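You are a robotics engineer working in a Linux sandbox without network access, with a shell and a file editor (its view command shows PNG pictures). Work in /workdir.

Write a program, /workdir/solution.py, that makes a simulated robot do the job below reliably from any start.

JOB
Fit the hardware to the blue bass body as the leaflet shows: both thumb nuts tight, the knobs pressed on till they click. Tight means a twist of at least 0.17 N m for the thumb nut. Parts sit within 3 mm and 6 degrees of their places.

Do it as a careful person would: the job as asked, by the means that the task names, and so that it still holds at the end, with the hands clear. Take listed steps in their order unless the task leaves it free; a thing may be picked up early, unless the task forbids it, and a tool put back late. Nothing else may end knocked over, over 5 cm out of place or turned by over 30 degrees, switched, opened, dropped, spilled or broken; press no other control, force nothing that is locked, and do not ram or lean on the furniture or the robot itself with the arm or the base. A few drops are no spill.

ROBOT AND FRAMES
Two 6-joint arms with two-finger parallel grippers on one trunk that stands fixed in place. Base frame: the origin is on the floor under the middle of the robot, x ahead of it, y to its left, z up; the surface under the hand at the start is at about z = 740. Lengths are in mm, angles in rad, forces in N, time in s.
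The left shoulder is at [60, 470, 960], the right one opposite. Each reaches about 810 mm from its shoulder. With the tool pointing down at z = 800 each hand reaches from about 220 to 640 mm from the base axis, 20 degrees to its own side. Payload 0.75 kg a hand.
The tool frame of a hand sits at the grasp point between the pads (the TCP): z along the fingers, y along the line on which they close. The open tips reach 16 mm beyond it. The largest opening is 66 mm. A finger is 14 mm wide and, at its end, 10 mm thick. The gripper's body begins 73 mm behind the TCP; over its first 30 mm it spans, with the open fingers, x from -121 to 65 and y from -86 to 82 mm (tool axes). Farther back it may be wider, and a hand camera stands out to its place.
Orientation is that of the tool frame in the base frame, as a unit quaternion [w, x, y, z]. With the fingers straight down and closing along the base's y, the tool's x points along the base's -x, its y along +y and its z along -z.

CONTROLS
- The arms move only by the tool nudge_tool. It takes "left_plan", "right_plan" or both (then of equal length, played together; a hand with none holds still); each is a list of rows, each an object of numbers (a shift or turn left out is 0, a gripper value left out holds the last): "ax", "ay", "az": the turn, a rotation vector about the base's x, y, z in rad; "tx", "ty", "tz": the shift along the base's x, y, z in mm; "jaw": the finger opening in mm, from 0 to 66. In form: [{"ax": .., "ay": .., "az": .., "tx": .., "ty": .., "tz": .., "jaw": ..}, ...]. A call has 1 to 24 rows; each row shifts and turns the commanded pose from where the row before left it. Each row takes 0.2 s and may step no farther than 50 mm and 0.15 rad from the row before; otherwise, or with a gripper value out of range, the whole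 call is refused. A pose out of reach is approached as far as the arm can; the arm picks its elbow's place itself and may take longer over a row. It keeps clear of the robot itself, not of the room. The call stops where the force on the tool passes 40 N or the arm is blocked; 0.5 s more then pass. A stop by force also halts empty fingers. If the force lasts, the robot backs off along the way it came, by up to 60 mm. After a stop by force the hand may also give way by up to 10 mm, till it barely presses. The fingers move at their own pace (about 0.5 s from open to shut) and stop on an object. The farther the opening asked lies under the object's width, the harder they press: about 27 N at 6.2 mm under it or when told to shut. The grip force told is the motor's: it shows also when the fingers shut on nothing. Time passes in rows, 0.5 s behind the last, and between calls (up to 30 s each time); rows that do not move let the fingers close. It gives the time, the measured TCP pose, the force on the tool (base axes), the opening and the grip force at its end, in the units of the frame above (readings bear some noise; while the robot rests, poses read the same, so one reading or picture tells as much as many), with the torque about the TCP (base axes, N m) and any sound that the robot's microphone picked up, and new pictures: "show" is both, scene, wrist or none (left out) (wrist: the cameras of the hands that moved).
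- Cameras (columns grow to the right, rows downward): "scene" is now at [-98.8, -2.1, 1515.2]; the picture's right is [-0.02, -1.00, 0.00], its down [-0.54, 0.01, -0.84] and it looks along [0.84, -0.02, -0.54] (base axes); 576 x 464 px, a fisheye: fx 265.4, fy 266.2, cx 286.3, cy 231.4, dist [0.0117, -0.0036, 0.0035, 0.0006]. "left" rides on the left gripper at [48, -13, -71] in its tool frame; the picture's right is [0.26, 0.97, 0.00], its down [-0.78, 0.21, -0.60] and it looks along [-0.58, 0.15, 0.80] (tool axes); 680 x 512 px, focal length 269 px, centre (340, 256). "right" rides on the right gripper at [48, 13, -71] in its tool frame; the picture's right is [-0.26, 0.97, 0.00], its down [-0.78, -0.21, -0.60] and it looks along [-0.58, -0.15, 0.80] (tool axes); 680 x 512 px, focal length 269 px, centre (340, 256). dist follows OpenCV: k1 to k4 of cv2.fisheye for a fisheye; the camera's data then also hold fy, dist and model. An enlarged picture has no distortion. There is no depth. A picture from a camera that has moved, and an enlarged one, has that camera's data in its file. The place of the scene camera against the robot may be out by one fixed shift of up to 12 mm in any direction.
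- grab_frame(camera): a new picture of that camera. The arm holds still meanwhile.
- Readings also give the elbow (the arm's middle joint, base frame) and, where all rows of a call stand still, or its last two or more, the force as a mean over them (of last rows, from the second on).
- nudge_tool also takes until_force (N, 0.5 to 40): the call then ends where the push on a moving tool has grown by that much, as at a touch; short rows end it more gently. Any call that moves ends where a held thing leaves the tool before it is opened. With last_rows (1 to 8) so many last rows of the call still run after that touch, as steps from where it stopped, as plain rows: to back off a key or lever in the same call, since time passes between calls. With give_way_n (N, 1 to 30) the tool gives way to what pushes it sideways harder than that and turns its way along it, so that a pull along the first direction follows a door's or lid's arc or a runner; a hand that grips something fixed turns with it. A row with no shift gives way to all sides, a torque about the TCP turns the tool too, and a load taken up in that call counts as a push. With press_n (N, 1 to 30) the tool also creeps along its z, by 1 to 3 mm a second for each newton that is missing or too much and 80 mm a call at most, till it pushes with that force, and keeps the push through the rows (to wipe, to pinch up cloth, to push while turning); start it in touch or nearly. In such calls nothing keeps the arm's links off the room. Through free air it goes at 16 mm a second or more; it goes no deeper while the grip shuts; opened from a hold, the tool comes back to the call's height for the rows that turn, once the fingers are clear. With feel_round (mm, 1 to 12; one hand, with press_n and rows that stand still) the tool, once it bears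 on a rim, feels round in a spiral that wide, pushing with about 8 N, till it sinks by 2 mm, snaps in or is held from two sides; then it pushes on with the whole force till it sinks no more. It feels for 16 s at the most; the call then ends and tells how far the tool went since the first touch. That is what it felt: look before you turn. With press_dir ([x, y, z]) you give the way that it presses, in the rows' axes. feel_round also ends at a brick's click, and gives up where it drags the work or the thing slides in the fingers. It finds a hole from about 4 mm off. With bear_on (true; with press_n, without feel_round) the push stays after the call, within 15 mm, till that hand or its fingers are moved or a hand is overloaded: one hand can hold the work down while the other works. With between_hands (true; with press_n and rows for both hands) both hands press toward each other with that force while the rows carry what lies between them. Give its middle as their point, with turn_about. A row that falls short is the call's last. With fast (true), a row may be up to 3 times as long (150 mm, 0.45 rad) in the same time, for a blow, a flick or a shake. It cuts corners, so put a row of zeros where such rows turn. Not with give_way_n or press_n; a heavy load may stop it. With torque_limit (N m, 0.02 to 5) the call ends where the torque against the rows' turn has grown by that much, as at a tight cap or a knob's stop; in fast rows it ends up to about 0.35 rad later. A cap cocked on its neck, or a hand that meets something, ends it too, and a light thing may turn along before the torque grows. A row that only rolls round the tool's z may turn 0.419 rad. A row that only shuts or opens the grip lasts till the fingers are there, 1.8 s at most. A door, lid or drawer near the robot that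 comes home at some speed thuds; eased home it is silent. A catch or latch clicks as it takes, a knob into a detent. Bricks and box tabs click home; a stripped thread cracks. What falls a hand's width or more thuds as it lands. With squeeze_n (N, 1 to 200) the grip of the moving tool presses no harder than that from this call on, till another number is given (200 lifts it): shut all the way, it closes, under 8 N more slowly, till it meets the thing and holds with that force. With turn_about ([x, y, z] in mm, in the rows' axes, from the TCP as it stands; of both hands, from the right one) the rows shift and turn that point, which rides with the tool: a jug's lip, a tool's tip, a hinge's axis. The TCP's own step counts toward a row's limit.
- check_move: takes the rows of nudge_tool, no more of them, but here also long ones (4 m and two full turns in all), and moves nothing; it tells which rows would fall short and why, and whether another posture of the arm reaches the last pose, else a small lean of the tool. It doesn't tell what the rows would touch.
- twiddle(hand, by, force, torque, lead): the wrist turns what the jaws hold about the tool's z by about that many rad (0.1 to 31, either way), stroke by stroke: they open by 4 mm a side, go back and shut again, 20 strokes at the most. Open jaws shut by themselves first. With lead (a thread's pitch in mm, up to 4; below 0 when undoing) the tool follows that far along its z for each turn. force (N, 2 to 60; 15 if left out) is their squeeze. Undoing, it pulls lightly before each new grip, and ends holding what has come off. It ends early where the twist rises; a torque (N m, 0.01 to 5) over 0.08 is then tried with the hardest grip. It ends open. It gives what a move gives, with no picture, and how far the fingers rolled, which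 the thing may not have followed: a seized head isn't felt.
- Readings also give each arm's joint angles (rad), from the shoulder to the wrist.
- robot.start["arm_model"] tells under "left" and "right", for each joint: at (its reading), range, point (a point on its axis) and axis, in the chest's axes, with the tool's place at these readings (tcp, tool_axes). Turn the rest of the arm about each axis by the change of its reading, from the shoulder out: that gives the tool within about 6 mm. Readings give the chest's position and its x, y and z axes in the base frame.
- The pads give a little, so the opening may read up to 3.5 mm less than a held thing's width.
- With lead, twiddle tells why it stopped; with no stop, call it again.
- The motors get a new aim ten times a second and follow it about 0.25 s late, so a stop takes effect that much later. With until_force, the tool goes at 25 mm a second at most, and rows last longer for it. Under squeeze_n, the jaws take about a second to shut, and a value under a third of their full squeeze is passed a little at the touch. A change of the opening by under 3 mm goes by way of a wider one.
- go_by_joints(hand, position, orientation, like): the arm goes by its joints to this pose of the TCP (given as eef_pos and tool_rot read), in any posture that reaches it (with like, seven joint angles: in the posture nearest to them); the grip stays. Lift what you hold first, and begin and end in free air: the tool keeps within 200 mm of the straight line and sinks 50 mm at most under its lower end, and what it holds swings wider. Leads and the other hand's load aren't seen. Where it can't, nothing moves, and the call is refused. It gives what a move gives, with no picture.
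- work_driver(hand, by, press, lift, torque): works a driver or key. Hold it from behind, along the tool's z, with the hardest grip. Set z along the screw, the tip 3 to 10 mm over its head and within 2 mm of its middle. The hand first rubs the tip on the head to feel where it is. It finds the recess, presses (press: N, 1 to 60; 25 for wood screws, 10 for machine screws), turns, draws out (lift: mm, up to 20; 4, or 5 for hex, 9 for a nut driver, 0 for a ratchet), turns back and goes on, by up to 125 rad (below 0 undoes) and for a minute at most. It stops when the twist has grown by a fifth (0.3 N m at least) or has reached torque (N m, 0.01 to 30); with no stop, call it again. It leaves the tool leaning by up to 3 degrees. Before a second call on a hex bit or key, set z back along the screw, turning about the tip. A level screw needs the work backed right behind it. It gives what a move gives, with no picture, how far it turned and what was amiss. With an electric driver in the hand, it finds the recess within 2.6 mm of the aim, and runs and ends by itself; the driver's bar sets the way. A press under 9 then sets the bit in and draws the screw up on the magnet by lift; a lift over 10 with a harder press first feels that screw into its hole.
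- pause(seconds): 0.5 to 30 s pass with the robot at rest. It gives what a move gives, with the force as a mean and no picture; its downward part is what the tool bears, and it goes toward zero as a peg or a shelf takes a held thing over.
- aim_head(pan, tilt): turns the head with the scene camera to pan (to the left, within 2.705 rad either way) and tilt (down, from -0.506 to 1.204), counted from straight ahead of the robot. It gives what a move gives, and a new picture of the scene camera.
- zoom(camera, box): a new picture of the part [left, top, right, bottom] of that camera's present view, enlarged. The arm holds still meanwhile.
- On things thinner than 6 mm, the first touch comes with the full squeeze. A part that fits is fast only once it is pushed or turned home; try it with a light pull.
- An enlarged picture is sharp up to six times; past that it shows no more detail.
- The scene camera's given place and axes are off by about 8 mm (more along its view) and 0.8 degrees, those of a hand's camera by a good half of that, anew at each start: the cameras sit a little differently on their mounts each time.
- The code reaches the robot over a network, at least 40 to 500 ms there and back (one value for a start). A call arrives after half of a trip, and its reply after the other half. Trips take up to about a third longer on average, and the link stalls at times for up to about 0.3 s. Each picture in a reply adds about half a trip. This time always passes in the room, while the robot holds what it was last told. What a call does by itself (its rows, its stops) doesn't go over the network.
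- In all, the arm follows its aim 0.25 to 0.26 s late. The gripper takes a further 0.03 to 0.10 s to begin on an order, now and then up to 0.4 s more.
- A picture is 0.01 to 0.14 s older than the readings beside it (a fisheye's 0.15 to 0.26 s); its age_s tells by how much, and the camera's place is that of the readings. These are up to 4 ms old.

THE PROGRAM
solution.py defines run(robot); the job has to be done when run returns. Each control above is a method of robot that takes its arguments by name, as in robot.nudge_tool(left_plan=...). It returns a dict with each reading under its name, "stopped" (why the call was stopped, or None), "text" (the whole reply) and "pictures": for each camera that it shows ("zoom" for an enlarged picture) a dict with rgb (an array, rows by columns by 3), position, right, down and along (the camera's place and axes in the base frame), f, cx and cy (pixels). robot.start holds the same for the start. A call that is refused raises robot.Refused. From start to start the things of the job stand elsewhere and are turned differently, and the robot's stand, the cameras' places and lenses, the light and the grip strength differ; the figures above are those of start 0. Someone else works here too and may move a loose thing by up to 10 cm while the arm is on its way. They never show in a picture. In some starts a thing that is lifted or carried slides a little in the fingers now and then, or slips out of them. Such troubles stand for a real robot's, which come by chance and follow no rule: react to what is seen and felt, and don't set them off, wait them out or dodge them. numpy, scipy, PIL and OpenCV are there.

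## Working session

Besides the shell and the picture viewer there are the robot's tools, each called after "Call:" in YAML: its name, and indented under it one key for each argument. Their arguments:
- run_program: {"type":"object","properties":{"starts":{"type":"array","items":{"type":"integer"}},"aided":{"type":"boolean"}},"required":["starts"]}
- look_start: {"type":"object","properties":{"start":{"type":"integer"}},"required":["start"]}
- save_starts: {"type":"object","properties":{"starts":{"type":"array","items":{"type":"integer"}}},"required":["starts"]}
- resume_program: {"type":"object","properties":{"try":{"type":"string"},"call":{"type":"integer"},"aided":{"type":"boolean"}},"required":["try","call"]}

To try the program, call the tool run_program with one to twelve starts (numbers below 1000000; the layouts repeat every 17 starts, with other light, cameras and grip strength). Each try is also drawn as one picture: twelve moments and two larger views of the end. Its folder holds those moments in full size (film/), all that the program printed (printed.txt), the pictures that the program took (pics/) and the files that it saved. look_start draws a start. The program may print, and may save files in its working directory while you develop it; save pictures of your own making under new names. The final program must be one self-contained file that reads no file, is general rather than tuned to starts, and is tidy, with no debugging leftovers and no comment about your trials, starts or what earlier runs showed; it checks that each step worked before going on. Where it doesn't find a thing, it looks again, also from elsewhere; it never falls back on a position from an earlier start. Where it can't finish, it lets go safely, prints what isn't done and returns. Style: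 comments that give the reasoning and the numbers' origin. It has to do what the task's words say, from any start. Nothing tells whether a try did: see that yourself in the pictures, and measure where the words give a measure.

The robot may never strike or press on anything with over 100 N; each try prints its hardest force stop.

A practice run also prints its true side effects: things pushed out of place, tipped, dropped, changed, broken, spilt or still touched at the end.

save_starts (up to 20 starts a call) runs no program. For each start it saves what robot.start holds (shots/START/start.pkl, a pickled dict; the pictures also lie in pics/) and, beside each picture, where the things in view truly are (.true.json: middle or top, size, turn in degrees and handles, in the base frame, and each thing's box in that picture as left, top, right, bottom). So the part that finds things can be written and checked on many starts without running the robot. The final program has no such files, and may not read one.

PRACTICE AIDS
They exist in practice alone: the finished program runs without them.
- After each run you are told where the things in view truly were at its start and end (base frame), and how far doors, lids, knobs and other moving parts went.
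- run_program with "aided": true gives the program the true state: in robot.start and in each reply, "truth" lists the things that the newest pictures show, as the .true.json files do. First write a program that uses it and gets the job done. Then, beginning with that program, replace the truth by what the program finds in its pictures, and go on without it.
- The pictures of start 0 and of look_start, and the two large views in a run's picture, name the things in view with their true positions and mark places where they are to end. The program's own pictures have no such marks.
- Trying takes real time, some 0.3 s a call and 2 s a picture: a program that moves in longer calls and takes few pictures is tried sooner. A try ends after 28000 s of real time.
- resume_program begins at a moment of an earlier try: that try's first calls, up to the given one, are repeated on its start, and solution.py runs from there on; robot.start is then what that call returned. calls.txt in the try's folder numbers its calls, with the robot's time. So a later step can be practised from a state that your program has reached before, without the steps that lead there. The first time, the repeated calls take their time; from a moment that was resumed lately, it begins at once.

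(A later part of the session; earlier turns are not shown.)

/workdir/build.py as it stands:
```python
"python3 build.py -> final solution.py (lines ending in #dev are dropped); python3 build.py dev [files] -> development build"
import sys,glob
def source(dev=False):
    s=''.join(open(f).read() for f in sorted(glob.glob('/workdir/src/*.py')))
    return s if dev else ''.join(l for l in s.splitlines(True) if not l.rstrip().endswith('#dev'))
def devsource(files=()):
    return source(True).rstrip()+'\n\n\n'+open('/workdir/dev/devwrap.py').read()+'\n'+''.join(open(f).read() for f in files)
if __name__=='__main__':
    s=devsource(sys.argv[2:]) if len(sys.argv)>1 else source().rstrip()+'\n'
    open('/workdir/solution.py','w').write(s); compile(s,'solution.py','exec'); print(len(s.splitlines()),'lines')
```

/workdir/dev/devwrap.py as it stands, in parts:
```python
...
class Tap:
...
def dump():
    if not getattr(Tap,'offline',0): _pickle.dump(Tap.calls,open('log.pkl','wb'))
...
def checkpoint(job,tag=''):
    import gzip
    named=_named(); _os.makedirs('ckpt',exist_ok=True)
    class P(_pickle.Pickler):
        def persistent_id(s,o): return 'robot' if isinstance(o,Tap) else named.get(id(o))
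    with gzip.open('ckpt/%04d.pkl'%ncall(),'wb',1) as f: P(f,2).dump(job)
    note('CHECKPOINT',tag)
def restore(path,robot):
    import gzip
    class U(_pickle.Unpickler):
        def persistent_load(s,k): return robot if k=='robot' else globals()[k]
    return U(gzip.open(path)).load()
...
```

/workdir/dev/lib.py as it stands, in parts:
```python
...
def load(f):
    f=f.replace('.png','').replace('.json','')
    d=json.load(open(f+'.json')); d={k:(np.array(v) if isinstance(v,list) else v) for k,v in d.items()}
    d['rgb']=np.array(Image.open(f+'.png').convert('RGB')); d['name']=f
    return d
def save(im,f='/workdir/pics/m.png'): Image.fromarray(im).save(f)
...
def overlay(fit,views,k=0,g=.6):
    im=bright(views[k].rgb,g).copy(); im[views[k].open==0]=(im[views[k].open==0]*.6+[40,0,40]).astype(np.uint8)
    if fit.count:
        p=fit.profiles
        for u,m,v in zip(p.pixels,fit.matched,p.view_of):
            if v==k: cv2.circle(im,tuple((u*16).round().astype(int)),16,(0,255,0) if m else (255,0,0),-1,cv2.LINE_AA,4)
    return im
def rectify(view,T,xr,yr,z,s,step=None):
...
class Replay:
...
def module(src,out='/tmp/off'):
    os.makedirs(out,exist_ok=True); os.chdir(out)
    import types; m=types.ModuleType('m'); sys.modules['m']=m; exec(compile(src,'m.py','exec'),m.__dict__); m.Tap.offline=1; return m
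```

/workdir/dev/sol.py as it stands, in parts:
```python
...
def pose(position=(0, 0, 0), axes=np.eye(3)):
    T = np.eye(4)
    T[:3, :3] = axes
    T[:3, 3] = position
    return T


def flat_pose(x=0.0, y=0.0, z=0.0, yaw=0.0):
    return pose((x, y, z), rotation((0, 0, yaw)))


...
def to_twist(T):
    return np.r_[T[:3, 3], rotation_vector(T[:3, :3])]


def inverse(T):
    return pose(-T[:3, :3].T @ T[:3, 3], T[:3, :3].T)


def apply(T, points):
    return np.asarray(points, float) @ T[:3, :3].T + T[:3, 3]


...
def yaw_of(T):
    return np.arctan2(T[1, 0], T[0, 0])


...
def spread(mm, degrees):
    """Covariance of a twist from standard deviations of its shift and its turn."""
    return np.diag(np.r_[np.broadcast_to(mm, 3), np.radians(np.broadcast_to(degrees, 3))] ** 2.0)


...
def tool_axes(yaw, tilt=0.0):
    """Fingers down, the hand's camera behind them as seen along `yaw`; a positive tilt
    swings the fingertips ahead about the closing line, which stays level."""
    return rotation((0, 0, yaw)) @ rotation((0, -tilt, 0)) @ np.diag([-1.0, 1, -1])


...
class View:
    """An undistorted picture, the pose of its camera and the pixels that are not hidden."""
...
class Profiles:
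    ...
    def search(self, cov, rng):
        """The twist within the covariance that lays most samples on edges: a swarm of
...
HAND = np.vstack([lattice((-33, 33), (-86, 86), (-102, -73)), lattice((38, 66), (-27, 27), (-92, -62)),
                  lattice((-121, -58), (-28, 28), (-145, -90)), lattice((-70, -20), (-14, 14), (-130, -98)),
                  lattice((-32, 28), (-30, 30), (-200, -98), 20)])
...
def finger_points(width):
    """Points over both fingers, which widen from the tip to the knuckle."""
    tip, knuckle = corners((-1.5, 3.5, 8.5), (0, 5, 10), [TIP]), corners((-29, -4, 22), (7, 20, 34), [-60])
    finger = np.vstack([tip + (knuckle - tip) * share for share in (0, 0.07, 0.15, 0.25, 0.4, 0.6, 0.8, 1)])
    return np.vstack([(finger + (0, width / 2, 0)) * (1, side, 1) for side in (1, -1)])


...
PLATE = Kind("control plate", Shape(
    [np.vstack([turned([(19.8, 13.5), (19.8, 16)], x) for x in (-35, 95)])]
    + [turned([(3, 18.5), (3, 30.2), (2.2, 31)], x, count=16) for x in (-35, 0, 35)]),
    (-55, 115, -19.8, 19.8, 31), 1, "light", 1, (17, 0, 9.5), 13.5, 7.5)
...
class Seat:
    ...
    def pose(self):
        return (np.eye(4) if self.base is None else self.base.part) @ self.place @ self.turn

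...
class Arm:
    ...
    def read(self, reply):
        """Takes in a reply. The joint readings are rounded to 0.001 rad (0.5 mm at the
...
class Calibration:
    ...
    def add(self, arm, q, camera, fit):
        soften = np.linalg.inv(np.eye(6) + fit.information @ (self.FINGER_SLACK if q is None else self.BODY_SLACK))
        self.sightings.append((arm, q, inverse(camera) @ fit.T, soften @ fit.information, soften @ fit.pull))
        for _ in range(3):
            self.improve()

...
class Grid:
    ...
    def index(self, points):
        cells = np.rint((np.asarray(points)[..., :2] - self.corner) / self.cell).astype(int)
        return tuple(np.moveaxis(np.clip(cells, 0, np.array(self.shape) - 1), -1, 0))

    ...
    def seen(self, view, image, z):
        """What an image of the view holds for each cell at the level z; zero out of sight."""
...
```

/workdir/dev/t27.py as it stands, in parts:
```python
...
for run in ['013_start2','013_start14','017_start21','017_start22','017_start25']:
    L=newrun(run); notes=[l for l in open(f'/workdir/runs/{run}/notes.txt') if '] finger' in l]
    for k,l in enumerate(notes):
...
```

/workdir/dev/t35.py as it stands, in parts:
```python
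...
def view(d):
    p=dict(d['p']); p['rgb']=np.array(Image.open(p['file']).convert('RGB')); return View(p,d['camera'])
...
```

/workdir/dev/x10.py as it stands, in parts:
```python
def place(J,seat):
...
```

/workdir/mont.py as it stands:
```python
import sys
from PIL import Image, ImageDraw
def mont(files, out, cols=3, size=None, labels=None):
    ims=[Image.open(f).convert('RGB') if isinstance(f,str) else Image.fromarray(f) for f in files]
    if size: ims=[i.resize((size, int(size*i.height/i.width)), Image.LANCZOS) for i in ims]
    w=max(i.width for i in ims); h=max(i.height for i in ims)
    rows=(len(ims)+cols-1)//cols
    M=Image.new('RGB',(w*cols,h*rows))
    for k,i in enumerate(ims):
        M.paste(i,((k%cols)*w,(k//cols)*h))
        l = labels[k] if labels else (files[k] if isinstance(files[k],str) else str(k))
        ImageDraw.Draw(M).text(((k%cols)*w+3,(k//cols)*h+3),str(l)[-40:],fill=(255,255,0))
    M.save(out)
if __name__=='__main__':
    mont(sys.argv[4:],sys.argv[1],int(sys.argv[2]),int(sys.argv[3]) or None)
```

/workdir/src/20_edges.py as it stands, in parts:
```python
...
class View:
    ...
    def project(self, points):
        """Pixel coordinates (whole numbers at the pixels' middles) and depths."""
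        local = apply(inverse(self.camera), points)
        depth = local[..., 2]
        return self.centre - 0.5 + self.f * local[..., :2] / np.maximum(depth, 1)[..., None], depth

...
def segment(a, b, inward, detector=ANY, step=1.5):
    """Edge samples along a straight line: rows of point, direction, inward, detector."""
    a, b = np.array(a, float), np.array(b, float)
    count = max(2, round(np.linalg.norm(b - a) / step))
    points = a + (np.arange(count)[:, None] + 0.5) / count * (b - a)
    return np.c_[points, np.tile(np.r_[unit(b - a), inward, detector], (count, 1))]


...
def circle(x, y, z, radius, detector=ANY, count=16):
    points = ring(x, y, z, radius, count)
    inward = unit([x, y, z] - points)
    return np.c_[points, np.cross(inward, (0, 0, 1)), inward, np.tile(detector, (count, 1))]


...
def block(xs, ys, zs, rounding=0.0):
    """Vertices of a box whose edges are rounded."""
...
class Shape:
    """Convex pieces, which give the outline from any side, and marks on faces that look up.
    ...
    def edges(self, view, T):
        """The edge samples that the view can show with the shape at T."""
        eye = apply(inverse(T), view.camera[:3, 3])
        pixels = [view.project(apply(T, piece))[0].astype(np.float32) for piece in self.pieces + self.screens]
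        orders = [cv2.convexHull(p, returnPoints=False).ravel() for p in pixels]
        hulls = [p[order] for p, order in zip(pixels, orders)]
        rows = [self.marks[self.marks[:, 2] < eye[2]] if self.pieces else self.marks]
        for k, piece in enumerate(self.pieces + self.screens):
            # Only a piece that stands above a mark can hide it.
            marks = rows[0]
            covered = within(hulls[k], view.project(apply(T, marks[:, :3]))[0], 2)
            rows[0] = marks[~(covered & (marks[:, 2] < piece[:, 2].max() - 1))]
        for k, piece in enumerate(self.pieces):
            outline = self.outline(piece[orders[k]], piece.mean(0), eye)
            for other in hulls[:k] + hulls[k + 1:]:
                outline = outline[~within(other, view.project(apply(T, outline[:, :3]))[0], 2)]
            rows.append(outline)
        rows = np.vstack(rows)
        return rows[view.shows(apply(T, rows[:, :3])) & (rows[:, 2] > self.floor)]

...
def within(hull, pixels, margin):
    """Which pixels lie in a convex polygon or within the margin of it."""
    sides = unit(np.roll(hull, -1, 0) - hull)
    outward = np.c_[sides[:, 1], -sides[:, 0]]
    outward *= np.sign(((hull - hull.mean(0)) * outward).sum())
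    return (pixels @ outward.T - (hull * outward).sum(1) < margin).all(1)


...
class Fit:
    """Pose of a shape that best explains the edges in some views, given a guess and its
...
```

```bash
cd /workdir && cat > dev/t42.py <<'EOF'
from lib import *
import re
out=pickle.load(open('/workdir/runs/021_start0/out.pkl','rb')); print(out[0][4][:400])
for y,z,h,t,txt in out:
    k=re.search(r'rows? (\d+)',txt); why=re.search(r'row \d+: ([^;]*)',txt)
    if not k: print(y,z,h,t,'free'); continue
    x=330-8*(int(k.group(1))-2); T=pose((x,y,z),tool_axes(np.radians(h),np.radians(t))); P=apply(T,np.vstack([HAND,finger_points(66)]))
    low=lambda zz:round(P[P[:,2]<zz,0].min()) if (P[:,2]<zz).any() else None
    if 'body' in txt: print(y,z,h,t,'x',x,'minx under 800/830/860/900',[low(zz) for zz in (800,830,860,900)],'sh',round(np.linalg.norm(P[:,:2]-(60,-470),axis=1).min()))
EOF
cd dev; python3 t42.py
```

```text
right hand would fall short: row 18, 19, 20, 21, 22, 23, 24 (row 18: the arm would meet the robot's body; short by 3.0 mm and 0.0 rad; no clear posture reaches the last pose from here)
0 760 0 0 x 202 minx under 800/830/860/900 [185, 136, 136, 136] sh 399
0 760 0 25 x 266 minx under 800/830/860/900 [176, 167, 167, 167] sh 406
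0 760 0 -25 x 178 minx under 800/830/860/900 [164, 164, 144, 144] sh 402
0 760 90 0 x 234 minx under 800/830/860/900 [177, 167, 148, 148] sh 430
0 760 -90 0 x 250 minx under 800/830/860/900 [193, 183, 164, 164] sh 385
0 760 50 0 x 234 minx under 800/830/860/900 [179, 169, 147, 147] sh 430
0 760 150 0 x 226 minx under 800/830/860/900 [182, 167, 107, 107] sh 408
0 800 0 0 x 186 minx under 800/830/860/900 [175, 169, 167, 120] sh 395
0 800 0 25 x 202 minx under 800/830/860/900 [190, 116, 103, 103] sh 390
0 800 0 -25 x 186 minx under 800/830/860/900 [172, 172, 172, 152] sh 404
0 800 90 0 x 226 minx under 800/830/860/900 [179, 169, 164, 140] sh 427
0 800 -90 0 x 226 minx under 800/830/860/900 [179, 169, 164, 140] sh 375
0 800 50 0 x 226 minx under 800/830/860/900 [184, 171, 166, 139] sh 427
0 800 150 0 x 218 minx under 800/830/860/900 [190, 174, 167, 99] sh 405
-200 760 0 0 x 202 minx under 800/830/860/900 [185, 136, 136, 136] sh 214
-200 760 0 25 x 266 minx under 800/830/860/900 [176, 167, 167, 167] sh 227
-200 760 0 -25 x 178 minx under 800/830/860/900 [164, 164, 144, 144] sh 219
-200 760 90 0 x 234 minx under 800/830/860/900 [177, 167, 148, 148] sh 251
-200 760 -90 0 x 250 minx under 800/830/860/900 [193, 183, 164, 164] sh 220
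-200 760 50 0 x 234 minx under 800/830/860/900 [179, 169, 147, 147] sh 253
-200 760 150 0 x 226 minx under 800/830/860/900 [182, 167, 107, 107] sh 231
-200 800 0 0 x 186 minx under 800/830/860/900 [175, 169, 167, 120] sh 206
-200 800 0 25 x 210 minx under 800/830/860/900 [198, 124, 111, 111] sh 199
-200 800 0 -25 x 186 minx under 800/830/860/900 [172, 172, 172, 152] sh 224
-200 800 90 0 x 226 minx under 800/830/860/900 [179, 169, 164, 140] sh 247
-200 800 -90 0 x 226 minx under 800/830/860/900 [179, 169, 164, 140] sh 203
-200 800 50 0 x 226 minx under 800/830/860/900 [184, 171, 166, 139] sh 248
-200 800 150 0 x 218 minx under 800/830/860/900 [190, 174, 167, 99] sh 227
-350 760 0 0 x 194 minx under 800/830/860/900 [177, 128, 128, 128] sh 107
-350 760 0 25 x 266 minx under 800/830/860/900 [176, 167, 167, 167] sh 132
-350 760 0 -25 x 178 minx under 800/830/860/900 [164, 164, 144, 144] sh 124
-350 760 90 0 x 234 minx under 800/830/860/900 [177, 167, 148, 148] sh 124
-350 760 -90 0 x 250 minx under 800/830/860/900 [193, 183, 164, 164] sh 136
-350 760 50 0 x 234 minx under 800/830/860/900 [179, 169, 147, 147] sh 141
-350 760 150 0 x 226 minx under 800/830/860/900 [182, 167, 107, 107] sh 113
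-350 800 0 0 x 186 minx under 800/830/860/900 [175, 169, 167, 120] sh 99
-350 800 0 25 x 226 minx under 800/830/860/900 [214, 140, 127, 127] sh 99
-350 800 0 -25 x 186 minx under 800/830/860/900 [172, 172, 172, 152] sh 131
-350 800 90 0 x 226 minx under 800/830/860/900 [179, 169, 164, 140] sh 118
-350 800 -90 0 x 226 minx under 800/830/860/900 [179, 169, 164, 140] sh 118
-350 800 50 0 x 226 minx under 800/830/860/900 [184, 171, 166, 139] sh 135
-350 800 150 0 x 218 minx under 800/830/860/900 [190, 174, 167, 99] sh 106
-470 760 0 0 x 226 minx under 800/830/860/900 [209, 160, 160, 160] sh 100
-470 760 0 -25 x 186 minx under 800/830/860/900 [172, 172, 152, 152] sh 93
-470 760 90 0 x 242 minx under 800/830/860/900 [185, 175, 156, 156] sh 96
-470 760 -90 0 x 250 minx under 800/830/860/900 [193, 183, 164, 164] sh 104
-470 760 50 0 x 234 minx under 800/830/860/900 [179, 169, 147, 147] sh 92
-470 760 150 0 x 266 minx under 800/830/860/900 [222, 207, 147, 147] sh 94
-470 800 0 0 x 218 minx under 800/830/860/900 [207, 201, 199, 152] sh 92
-470 800 0 -25 x 186 minx under 800/830/860/900 [172, 172, 172, 152] sh 93
-470 800 90 0 x 234 minx under 800/830/860/900 [187, 177, 172, 148] sh 88
-470 800 -90 0 x 242 minx under 800/830/860/900 [195, 185, 180, 156] sh 96
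-470 800 50 0 x 234 minx under 800/830/860/900 [192, 179, 174, 147] sh 92
-470 800 150 0 x 242 minx under 800/830/860/900 [214, 198, 191, 123] sh 73
-600 760 0 0 x 202 minx under 800/830/860/900 [185, 136, 136, 136] sh 118
-600 760 0 25 x 266 minx under 800/830/860/900 [176, 167, 167, 167] sh 139
-600 760 0 -25 x 178 minx under 800/830/860/900 [164, 164, 144, 144] sh 127
-600 760 90 0 x 234 minx under 800/830/860/900 [177, 167, 148, 148] sh 131
-600 760 -90 0 x 250 minx under 800/830/860/900 [193, 183, 164, 164] sh 142
-600 760 50 0 x 234 minx under 800/830/860/900 [179, 169, 147, 147] sh 131
-600 800 0 0 x 186 minx under 800/830/860/900 [175, 169, 167, 120] sh 103
-600 800 0 25 x 218 minx under 800/830/860/900 [206, 132, 119, 119] sh 96
-600 800 0 -25 x 186 minx under 800/830/860/900 [172, 172, 172, 152] sh 134
-600 800 90 0 x 226 minx under 800/830/860/900 [179, 169, 164, 140] sh 126
-600 800 -90 0 x 226 minx under 800/830/860/900 [179, 169, 164, 140] sh 126
-600 800 50 0 x 226 minx under 800/830/860/900 [184, 171, 166, 139] sh 125
```

```bash
cd /workdir && ls runs/020_start55/fits | grep "^013[0-9]\|^04[78]\|^022[0-9]" | tr '\n' ' '; python3 mont.py pics/m.png 2 820 runs/020_start55/fits/0135_seat_bridge.jpg runs/020_start55/fits/0135_seat_bridge1.jpg runs/020_start55/fits/0485_seat_saddle.jpg runs/020_start55/fits/0485_seat_saddle1.jpg
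```

```text
0131_landmarks.jpg 0134_landmarks.jpg 0135_seat_bridge.jpg 0135_seat_bridge1.jpg 0138_hover_saddle.jpg 0222_landmarks.jpg 0225_landmarks.jpg 0226_seat_saddle.jpg 0226_seat_saddle1.jpg 0229_hover_saddle.jpg 0481_landmarks.jpg 0484_landmarks.jpg 0485_seat_saddle.jpg 0485_seat_saddle1.jpg 0488_hover_pickup.jpg 
```

View /workdir/pics/m.png

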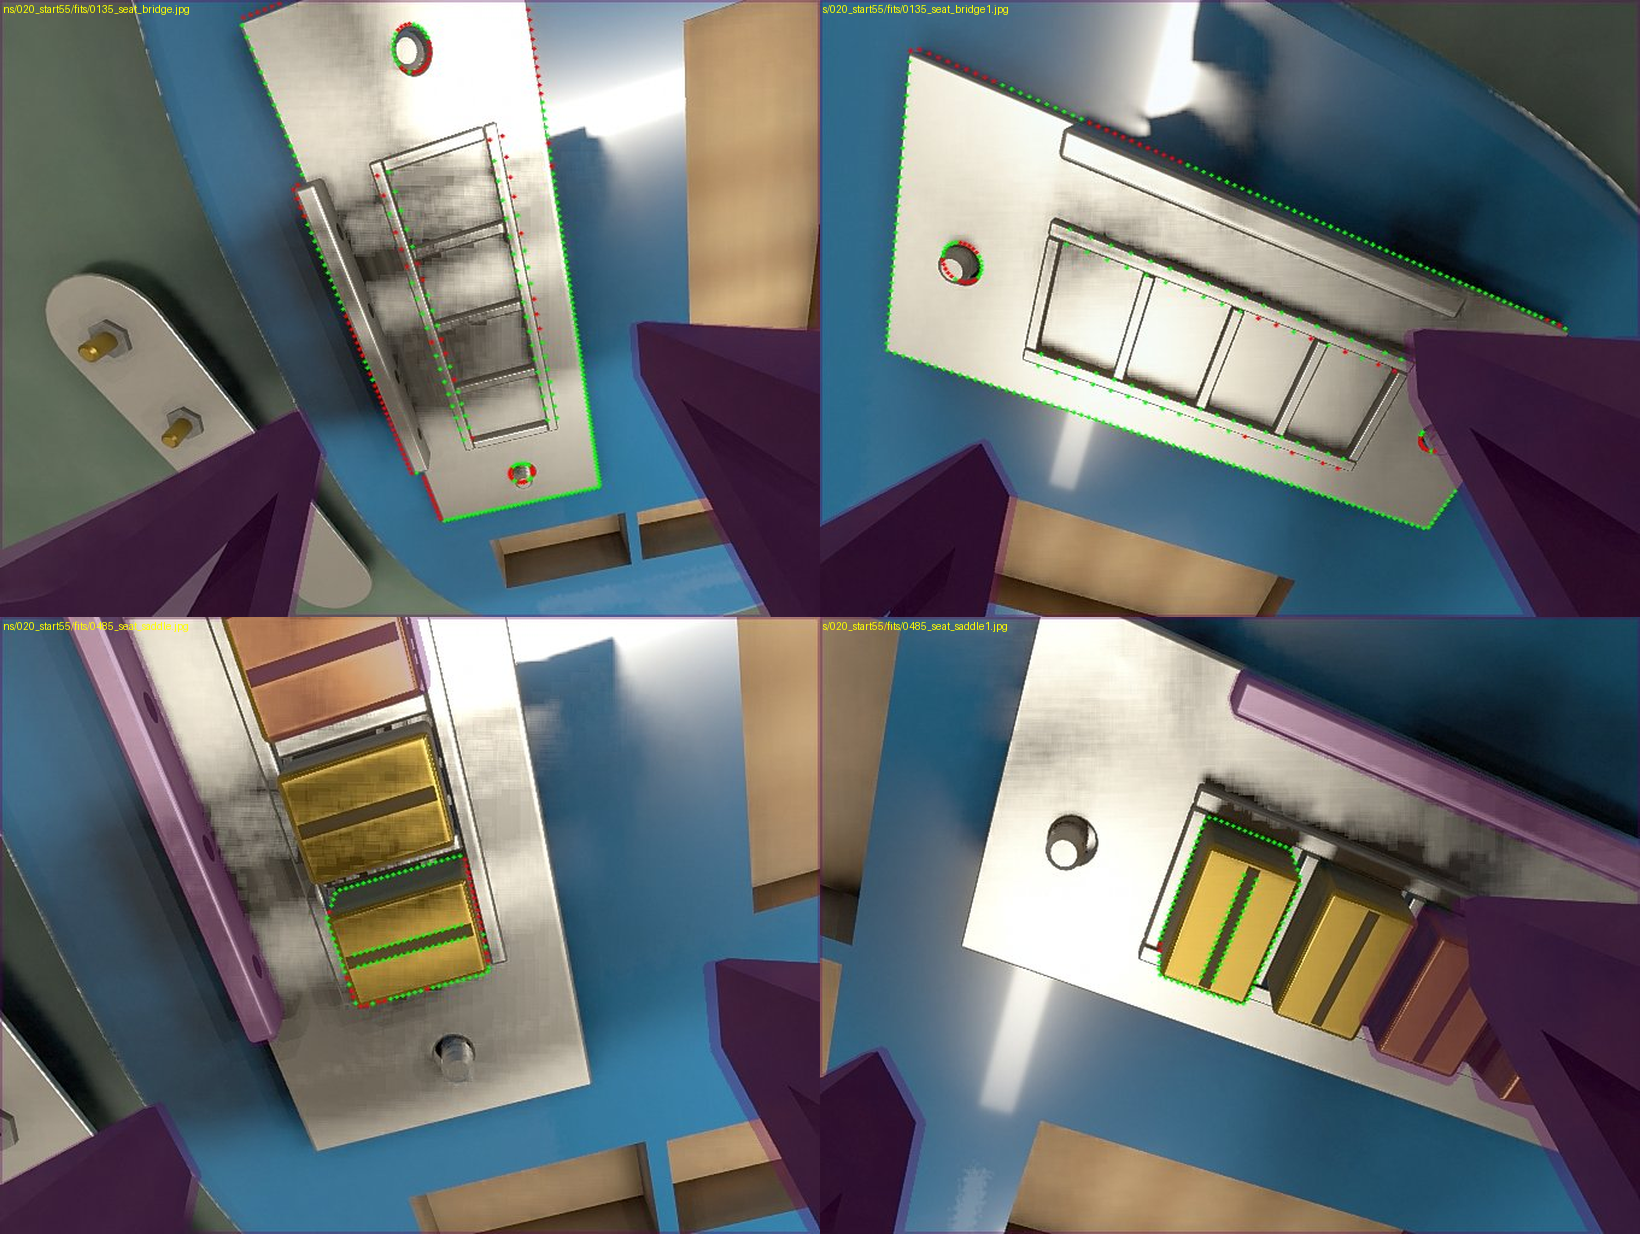

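```bash
cd /workdir && cat > dev/collect.py <<'EOF'
"replays the stretches after each checkpoint of a run of x10 and stores the inputs of every fit"
from lib import *
import gzip
run=sys.argv[1]; m=module(build.devsource(['/workdir/dev/x10.py']),'/tmp/off_'+run); out=[]; seen=set()
def draw(fit,views,tag):
    key=(R.k,tag)
    if key in seen: return
    seen.add(key); out.append(dict(run=run,call=R.k,tag=tag,T=fit.T,support=fit.support,kind=getattr(J.held,'kind',None) and J.held.kind.name,
        views=[dict(jpg=cv2.imencode('.png',v.rgb)[1],f=v.f,centre=v.centre,camera=v.camera,open=np.packbits(v.open)) for v in views]))
m.draw=draw; m.checkpoint=lambda *a:None; m.Tap.calls=[0]
R=Replay(run); tags=dict((int(l[1:l.index(']')]),l.split('CHECKPOINT')[1].strip()) for l in open(f'/workdir/runs/{run}/notes.txt') if 'CHECKPOINT' in l)
for k,tag in tags.items():
    if tag.startswith('offered'): continue
    R.k=k; J=m.restore(f'/workdir/runs/{run}/ckpt/%04d.pkl'%k,R)
    done=[i for i,s in enumerate(J.seats) if s.part is not None]; todo=[s for s in J.seats[max(done+[-1])+1:] if s.kind is not m.NUT]
    try: m.place(J,todo[0])
    except Exception as e: print(k,tag,repr(e)[:80])
pickle.dump(out,open(f'/workdir/dev/fits_{run}.pkl','wb')); print(run,len(out))
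EOF
cd dev; (for s in 55 57 51; do python3 -W ignore collect.py 020_start$s; done > /tmp/a.txt 2>&1 &  for s in 56 52 53; do python3 -W ignore collect.py 020_start$s; done > /tmp/b.txt 2>&1; wait); cat /tmp/a.txt /tmp/b.txt; rm -f views5.pkl survey.pkl; df -h /workdir | tail -1
```

```text
226 done saddle Trouble('stopped in row 4 (right hand): the held thing left the tool; the comman
635 done battery Trouble('the body is not where it was')
020_start55 64
104 surveyed Trouble('the bridge is no longer where it was')
400 done saddle Trouble('no clear route')
505 done pickup Trouble('no clear route')
721 done thumb rest Trouble("the fingers don't get down round the battery")
020_start57 45
128 done bridge Trouble('stopped in row 4 (right hand): the held thing left the tool; the comman
557 done pickup Trouble('the body is not where it was')
020_start51 16
239 done saddle Trouble('stopped in row 1 (left hand): the held thing left the tool; the command
370 done saddle Trouble('stopped in row 8 (right hand): the held thing left the tool; the comman
534 done pickup Trouble('the body is not where it was')
800 done battery Trouble('the body is not where it was')
020_start56 53
104 surveyed Trouble('stopped in row 8 (right hand): the held thing left the tool; the comman
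203 done bridge Trouble('stopped in row 4 (right hand): the held thing left the tool; the comman
449 done pickup Trouble('the body is not where it was')
020_start52 9
133 done bridge Trouble('stopped in row 4 (right hand): the held thing left the tool; the comman
474 done saddle Trouble("the fingers don't get down round the saddle")
020_start53 15
/dev/vda        252G  4.1G   78G   5% /
```

```bash
cd /workdir && cat >> dev/lib.py <<'EOF'
def fitsets(pattern='*',tag=None,kind=None):
    out=[]
    for f in sorted(glob.glob(f'/workdir/dev/fits_{pattern}.pkl')):
        for d in pickle.load(open(f,'rb')):
            if (tag is None or d['tag'] in tag) and (kind is None or d['kind']==kind):
                vs=[]
                for v in d['views']:
                    rgb=cv2.imdecode(v['jpg'],1); w=View(dict(rgb=rgb,f=v['f'],cx=v['centre'][0],cy=v['centre'][1]),v['camera']); w.open=np.unpackbits(v['open'])[:w.open.size].reshape(w.open.shape); vs.append(w)
                d['views']=vs; out.append(d)
    return out
EOF
cat > dev/t43.py <<'EOF'
from lib import *
D=[d for d in fitsets(tag=['seat_bridge']) if len(d['views'])==2]
print([(d['run'],d['call'],to_twist(d['T'])[:3].round(1)) for d in D])
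d=[d for d in D if '55' in d['run']][0]; T=flat_pose(*d['T'][:2,3],0,yaw_of(d['T']))
ims=[np.hstack([rectify(v,T,(-72,2),(-36,28),z,11,5) for v in d['views']]) for z in (4,7)]
save(np.vstack(ims))
EOF
cd dev; python3 t43.py
```

```text
[('020_start51', 128, array([ -0.3, -76.7,   1.2])), ('020_start53', 133, array([  0.9, -75.9,   1.2])), ('020_start55', 135, array([ -0.3, -75.9,   1.1])), ('020_start56', 146, array([ -0.3, -77.1,   0.7]))]
```

View /workdir/pics/m.png

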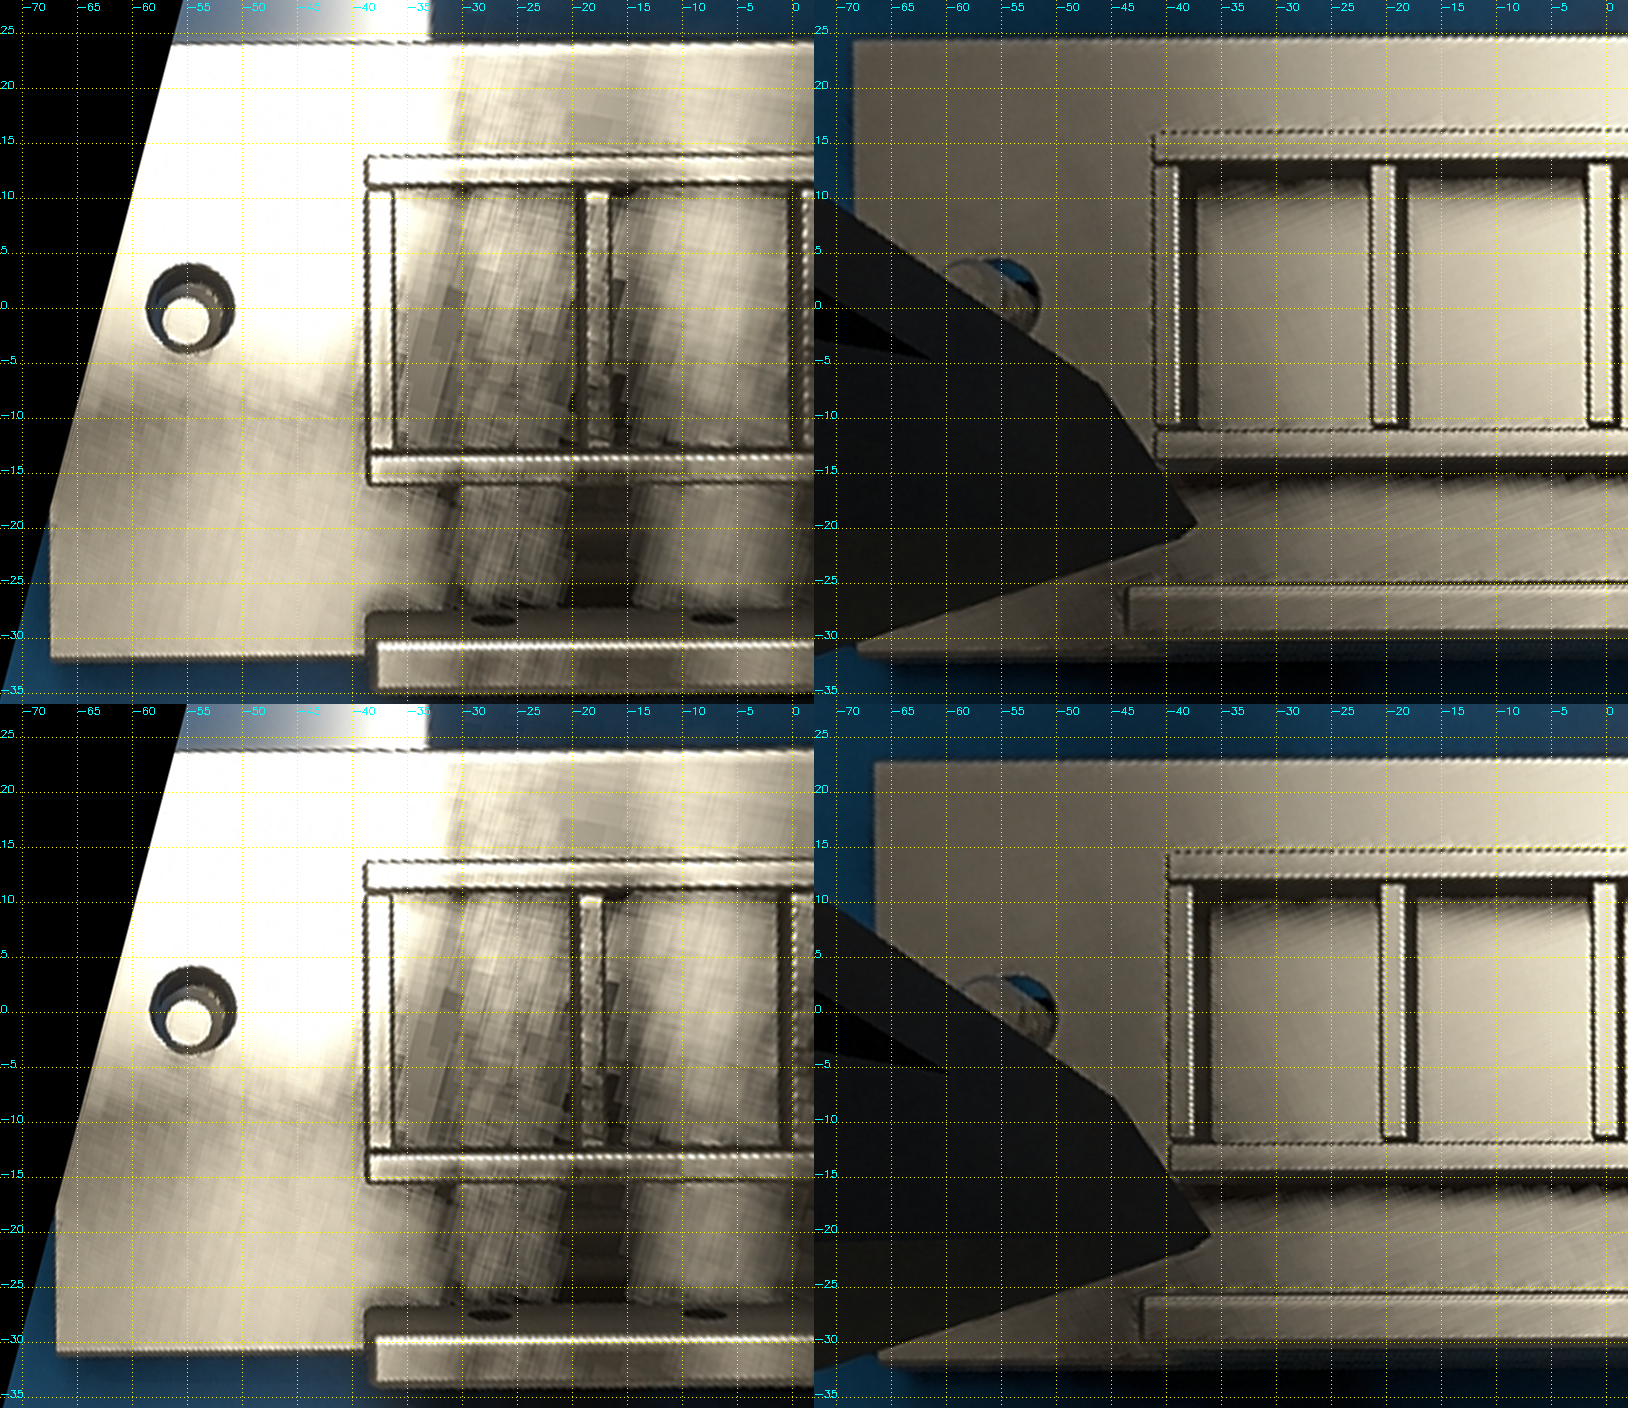

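```bash
cd /workdir && python3 - <<'EOF'
s=open('src/20_edges.py').read()
old='''            for other in hulls[:k] + hulls[k + 1:]:
                outline = outline[~within(other, view.project(apply(T, outline[:, :3]))[0], 2)]
'''
new='''            for other, hull in zip(self.pieces + self.screens, hulls):
                if other is not piece:
                    covered = within(hull, view.project(apply(T, outline[:, :3]))[0], 2)
                    outline = outline[~(covered & (outline[:, 2] < other[:, 2].max() + 2))]
'''
assert old in s; open('src/20_edges.py','w').write(s.replace(old,new))
EOF
cat > dev/t44.py <<'EOF'
from lib import *
D=fitsets(tag=['seat_bridge','hover_bridge'])+fitsets(tag=['held'],kind='bridge')
D=[d for d in D if d['support']>.5]; print(len(D),[(d['tag'][:4],len(d['views'])) for d in D])
P=dict(y0=-32,y1=24,hx=68,t=4,wx=39,w1=-28,wz=15,rz=9,ri=11.7,ro=14.3,dv=1.25,hr=3.8,pitch=19)
def shape(p):
    g=lambda k:p[k]
    marks=[circle(x,0,g('t'),g('hr'),count=28) for x in (-55,55)]+[segment((-38,s*y,g('rz')),(38,s*y,g('rz')),(0,1,0),step=3) for y in (g('ri'),g('ro')) for s in (1,-1)]
    marks+=[segment((k*g('pitch')+s*g('dv'),-10,g('rz')),(k*g('pitch')+s*g('dv'),10,g('rz')),(1,0,0),step=3) for k in range(-2,3) for s in (1,-1)]
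    return Shape([block((-g('hx'),g('hx')),(g('y0'),g('y1')),(0,g('t')),.5),block((-g('wx'),g('wx')),(g('y0'),g('w1')),(3,g('wz')),.7)],marks)
for d in D:
    if d['tag']=='seat_bridge': d['T']=flat_pose(*d['T'][:2,3],0,yaw_of(d['T'])); d['cov']=spread((.6,.6,.25),(.15,.15,.5))
    else: d['cov']=spread(.7,.7)
def score(p,show=False):
    S=shape(p); tot=[]
    for d in D:
        f=Fit(d['views'],S,d['T'],d['cov']); sc=d['views'][0].f/ 400
        tot.append(np.mean(np.exp(-.5*(f.misfit/.8)**2)*f.matched))
        if show: print(d['tag'],d['call'],round(f.support,2),to_twist(inverse(d['T'])@f.T)[:3]); d['fit']=f
    return np.mean(tot)
import time; t=time.time(); best=score(P); print(best,time.time()-t)
for step in (.5,.25):
    for k in P:
        st=step*(.3 if k=='pitch' else 1); sc=[score({**P,k:P[k]+s*st}) for s in (-1,1)]
        if max(sc)>best: P[k]+=st*(1 if sc[1]>sc[0] else -1)
        print(k,P[k],np.round(np.array(sc)-best,4)*100); best=max(best,*sc)
print(P,best); score(P,True)
mont([overlay(d['fit'],d['views'],0) for d in D[:18:3]],'/workdir/pics/m.png',3,560)
EOF
cd dev; time python3 t44.py
```

```text
26 [('hove', 1), ('seat', 2), ('seat', 1), ('hove', 1), ('seat', 1), ('hove', 1), ('seat', 2), ('seat', 1), ('hove', 1), ('seat', 2), ('seat', 1), ('seat', 1), ('seat', 1), ('hove', 1), ('seat', 2), ('seat', 1), ('seat', 1), ('seat', 1), ('seat', 1), ('seat', 1), ('seat', 1), ('seat', 1), ('held', 1), ('held', 1), ('held', 1), ('held', 1)]
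0.5819289666817429 2.1899778842926025
y0 -31.5 [-4.68  3.24]
y1 24.5 [-2.86  1.43]
hx 68.5 [-4.73  2.44]
t 4.5 [-2.99  1.78]
wx 39.5 [-0.25  0.1 ]
w1 -28 [-0.21 -0.19]
wz 14.5 [ 0.27 -1.87]
rz 9 [-1.14 -0.23]
ri 11.7 [-1.66 -0.99]
ro 14.3 [-0.28 -0.89]
dv 1.25 [-1.32 -2.08]
hr 3.3 [1.12 0.38]
pitch 18.85 [ 0.04 -0.51]
y0 -31.25 [-1.93  0.96]
y1 24.75 [-2.76  0.83]
hx 68.25 [ 0.34 -0.83]
t 4.5 [-0.37 -0.49]
wx 39.5 [-0.13 -0.15]
w1 -27.75 [0.03 0.11]
wz 14.5 [-0.11 -0.4 ]
rz 8.75 [ 0.05 -0.28]
ri 11.95 [-2.42  1.56]
ro 14.3 [-0.48 -0.66]
dv 1.25 [-0.74 -1.68]
hr 3.05 [ 0.54 -0.64]
pitch 18.925 [-0.31  0.45]
{'y0': -31.25, 'y1': 24.75, 'hx': 68.25, 't': 4.5, 'wx': 39.5, 'w1': -27.75, 'wz': 14.5, 'rz': 8.75, 'ri': 11.95, 'ro': 14.3, 'dv': 1.25, 'hr': 3.05, 'pitch': 18.925} 0.734563236001539
hover_bridge 106 0.91 [ 0.29 -0.33 -0.51]
seat_bridge 128 0.83 [-0.06 -0.2   0.24]
seat_bridge 158 0.84 [ 0.26 -0.29 -0.18]
hover_bridge 107 0.91 [ 0.34 -0.35 -0.35]
seat_bridge 215 0.87 [ 0.27 -0.39 -0.22]
hover_bridge 107 0.92 [ 0.19 -0.34 -0.69]
seat_bridge 133 0.82 [-0.22 -0.26  0.42]
seat_bridge 162 0.83 [ 0.29 -0.39  0.19]
hover_bridge 114 0.87 [ 0.3  -0.34 -0.46]
seat_bridge 135 0.81 [-0.03 -0.34  0.29]
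seat_bridge 160 0.86 [ 0.26 -0.29 -0.16]
seat_bridge 206 0.77 [ 0.28 -0.39  0.63]
seat_bridge 255 0.87 [-0.02 -0.35 -0.2 ]
hover_bridge 121 0.91 [-0.94 -0.39  0.  ]
seat_bridge 146 0.82 [-0.52 -0.4   0.53]
seat_bridge 174 0.78 [ 0.25 -0.4   0.31]
seat_bridge 219 0.86 [ 0.36 -0.34  0.28]
seat_bridge 224 0.76 [ 0.12 -0.45  0.13]
seat_bridge 273 0.87 [ 0.32 -0.45  0.52]
seat_bridge 321 0.9 [-0.11 -0.47  0.47]
seat_bridge 332 0.86 [-0.15 -0.41  0.32]
seat_bridge 385 0.92 [-0.02 -0.44 -0.27]
held 113 0.9 [-0.53 -0.38 -0.37]
held 115 0.83 [-0.2  -0.35 -0.55]
held 121 0.89 [-0.45 -0.39 -0.35]
held 129 0.88 [-0.6  -0.36 -0.39]
real	2m29.730s
user	4m31.459s
sys	0m0.602s
```

View /workdir/pics/m.png

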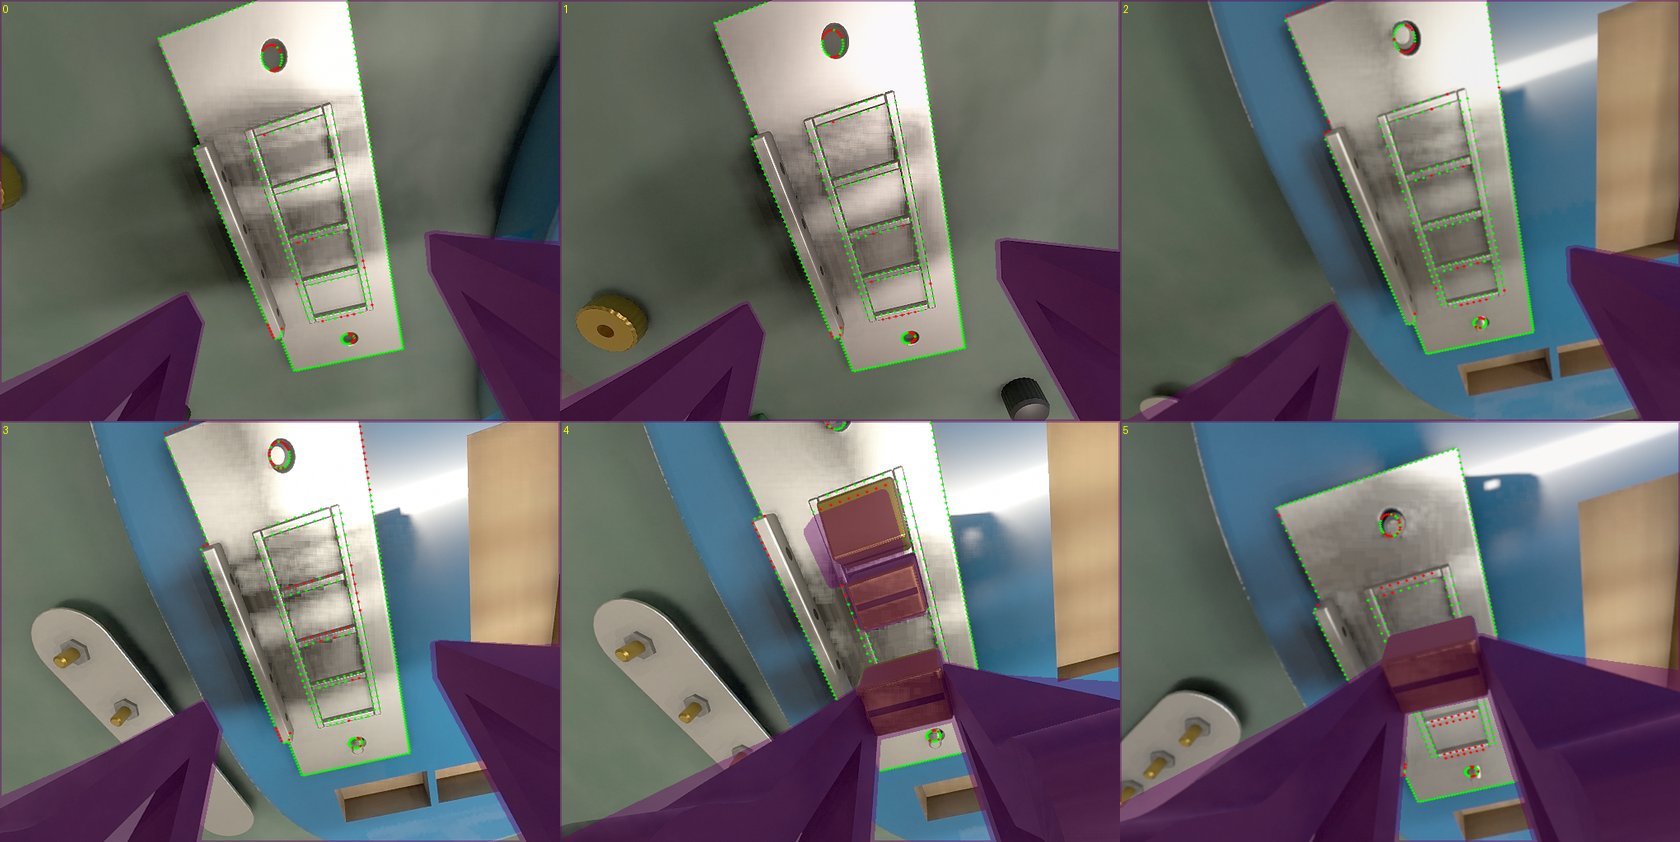

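```bash
cd /workdir && python3 - <<'EOF'
s=open('dev/t44.py').read()
s=s.replace("P=dict(y0=-32,y1=24,hx=68,t=4,wx=39,w1=-28,wz=15,rz=9,ri=11.7,ro=14.3,dv=1.25,hr=3.8,pitch=19)","P=dict(hy=.65,hr=4.0,hp=55,y0=-31.25,y1=24.75,hx=68.25,t=4.5,wx=39.4,w1=-27.4,wz=14.6,rz=8.9,ri=11.9,ro=14.3,dv=1.25,pitch=19)")
s=s.replace("circle(x,0,g('t'),g('hr'),count=28) for x in (-55,55)","circle(x,g('hy'),g('t'),g('hr'),count=28) for x in (-g('hp'),g('hp'))").replace("for step in (.5,.25):","for step in (.25,.15):").replace("    for k in P:","    for k in ('hy','hr','hp','t','rz','dv','ri'):").replace("score(P,True)","score(P,False)").replace("mont([","#")
open('dev/t44.py','w').write(s)
EOF
cd dev; python3 t44.py | tail -15; cat > t45.py <<'EOF'
from lib import *
D=fitsets(tag=['hover_control plate'])+fitsets(tag=['held'],kind='control plate')
ims=[]
for d in D:
    cov=spread((4,4,1.5),(.5,.5,3))
    fs=[Fit(d['views'],PLATE.shape,d['T']@X,cov) for X in (np.eye(4),flat_pose(60,0,0,np.pi))]
    print(d['run'],d['call'],d['tag'],[(round(f.support,2),f.count) for f in fs]); f=max(fs,key=lambda f:f.support); ims.append(overlay(f,d['views']))
mont(ims,'/workdir/pics/m.png',2,800)
EOF
python3 t45.py
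```

```text
hy 0.9 [-0.79  0.98]
hr 3.75 [ 1.02 -1.95]
hp 55 [-0.78 -1.06]
t 4.5 [-0.86 -0.34]
rz 8.65 [ 0.5  -0.79]
dv 1.25 [-0.4  -0.63]
ri 11.9 [-2.6  -1.63]
hy 0.9 [-0.48 -0.33]
hr 3.75 [-1.19 -0.38]
hp 55 [-0.29 -0.5 ]
t 4.65 [-0.46  0.09]
rz 8.5 [ 0.1  -0.39]
dv 1.25 [-0.21 -1.01]
ri 12.05 [-1.66  0.06]
{'hy': 0.9, 'hr': 3.75, 'hp': 55, 'y0': -31.25, 'y1': 24.75, 'hx': 68.25, 't': 4.65, 'wx': 39.4, 'w1': -27.4, 'wz': 14.6, 'rz': 8.5, 'ri': 12.05, 'ro': 14.3, 'dv': 1.25, 'pitch': 19} 0.7581537611934842
020_start55 637 hover_control plate [(np.float64(0.98), 233), (np.float64(0.78), 190)]
020_start56 802 hover_control plate [(np.float64(0.78), 193), (np.float64(0.96), 250)]
020_start55 644 held [(np.float64(0.94), 194), (np.float64(0.7), 149)]
020_start56 812 held [(np.float64(0.75), 149), (np.float64(0.92), 194)]
```

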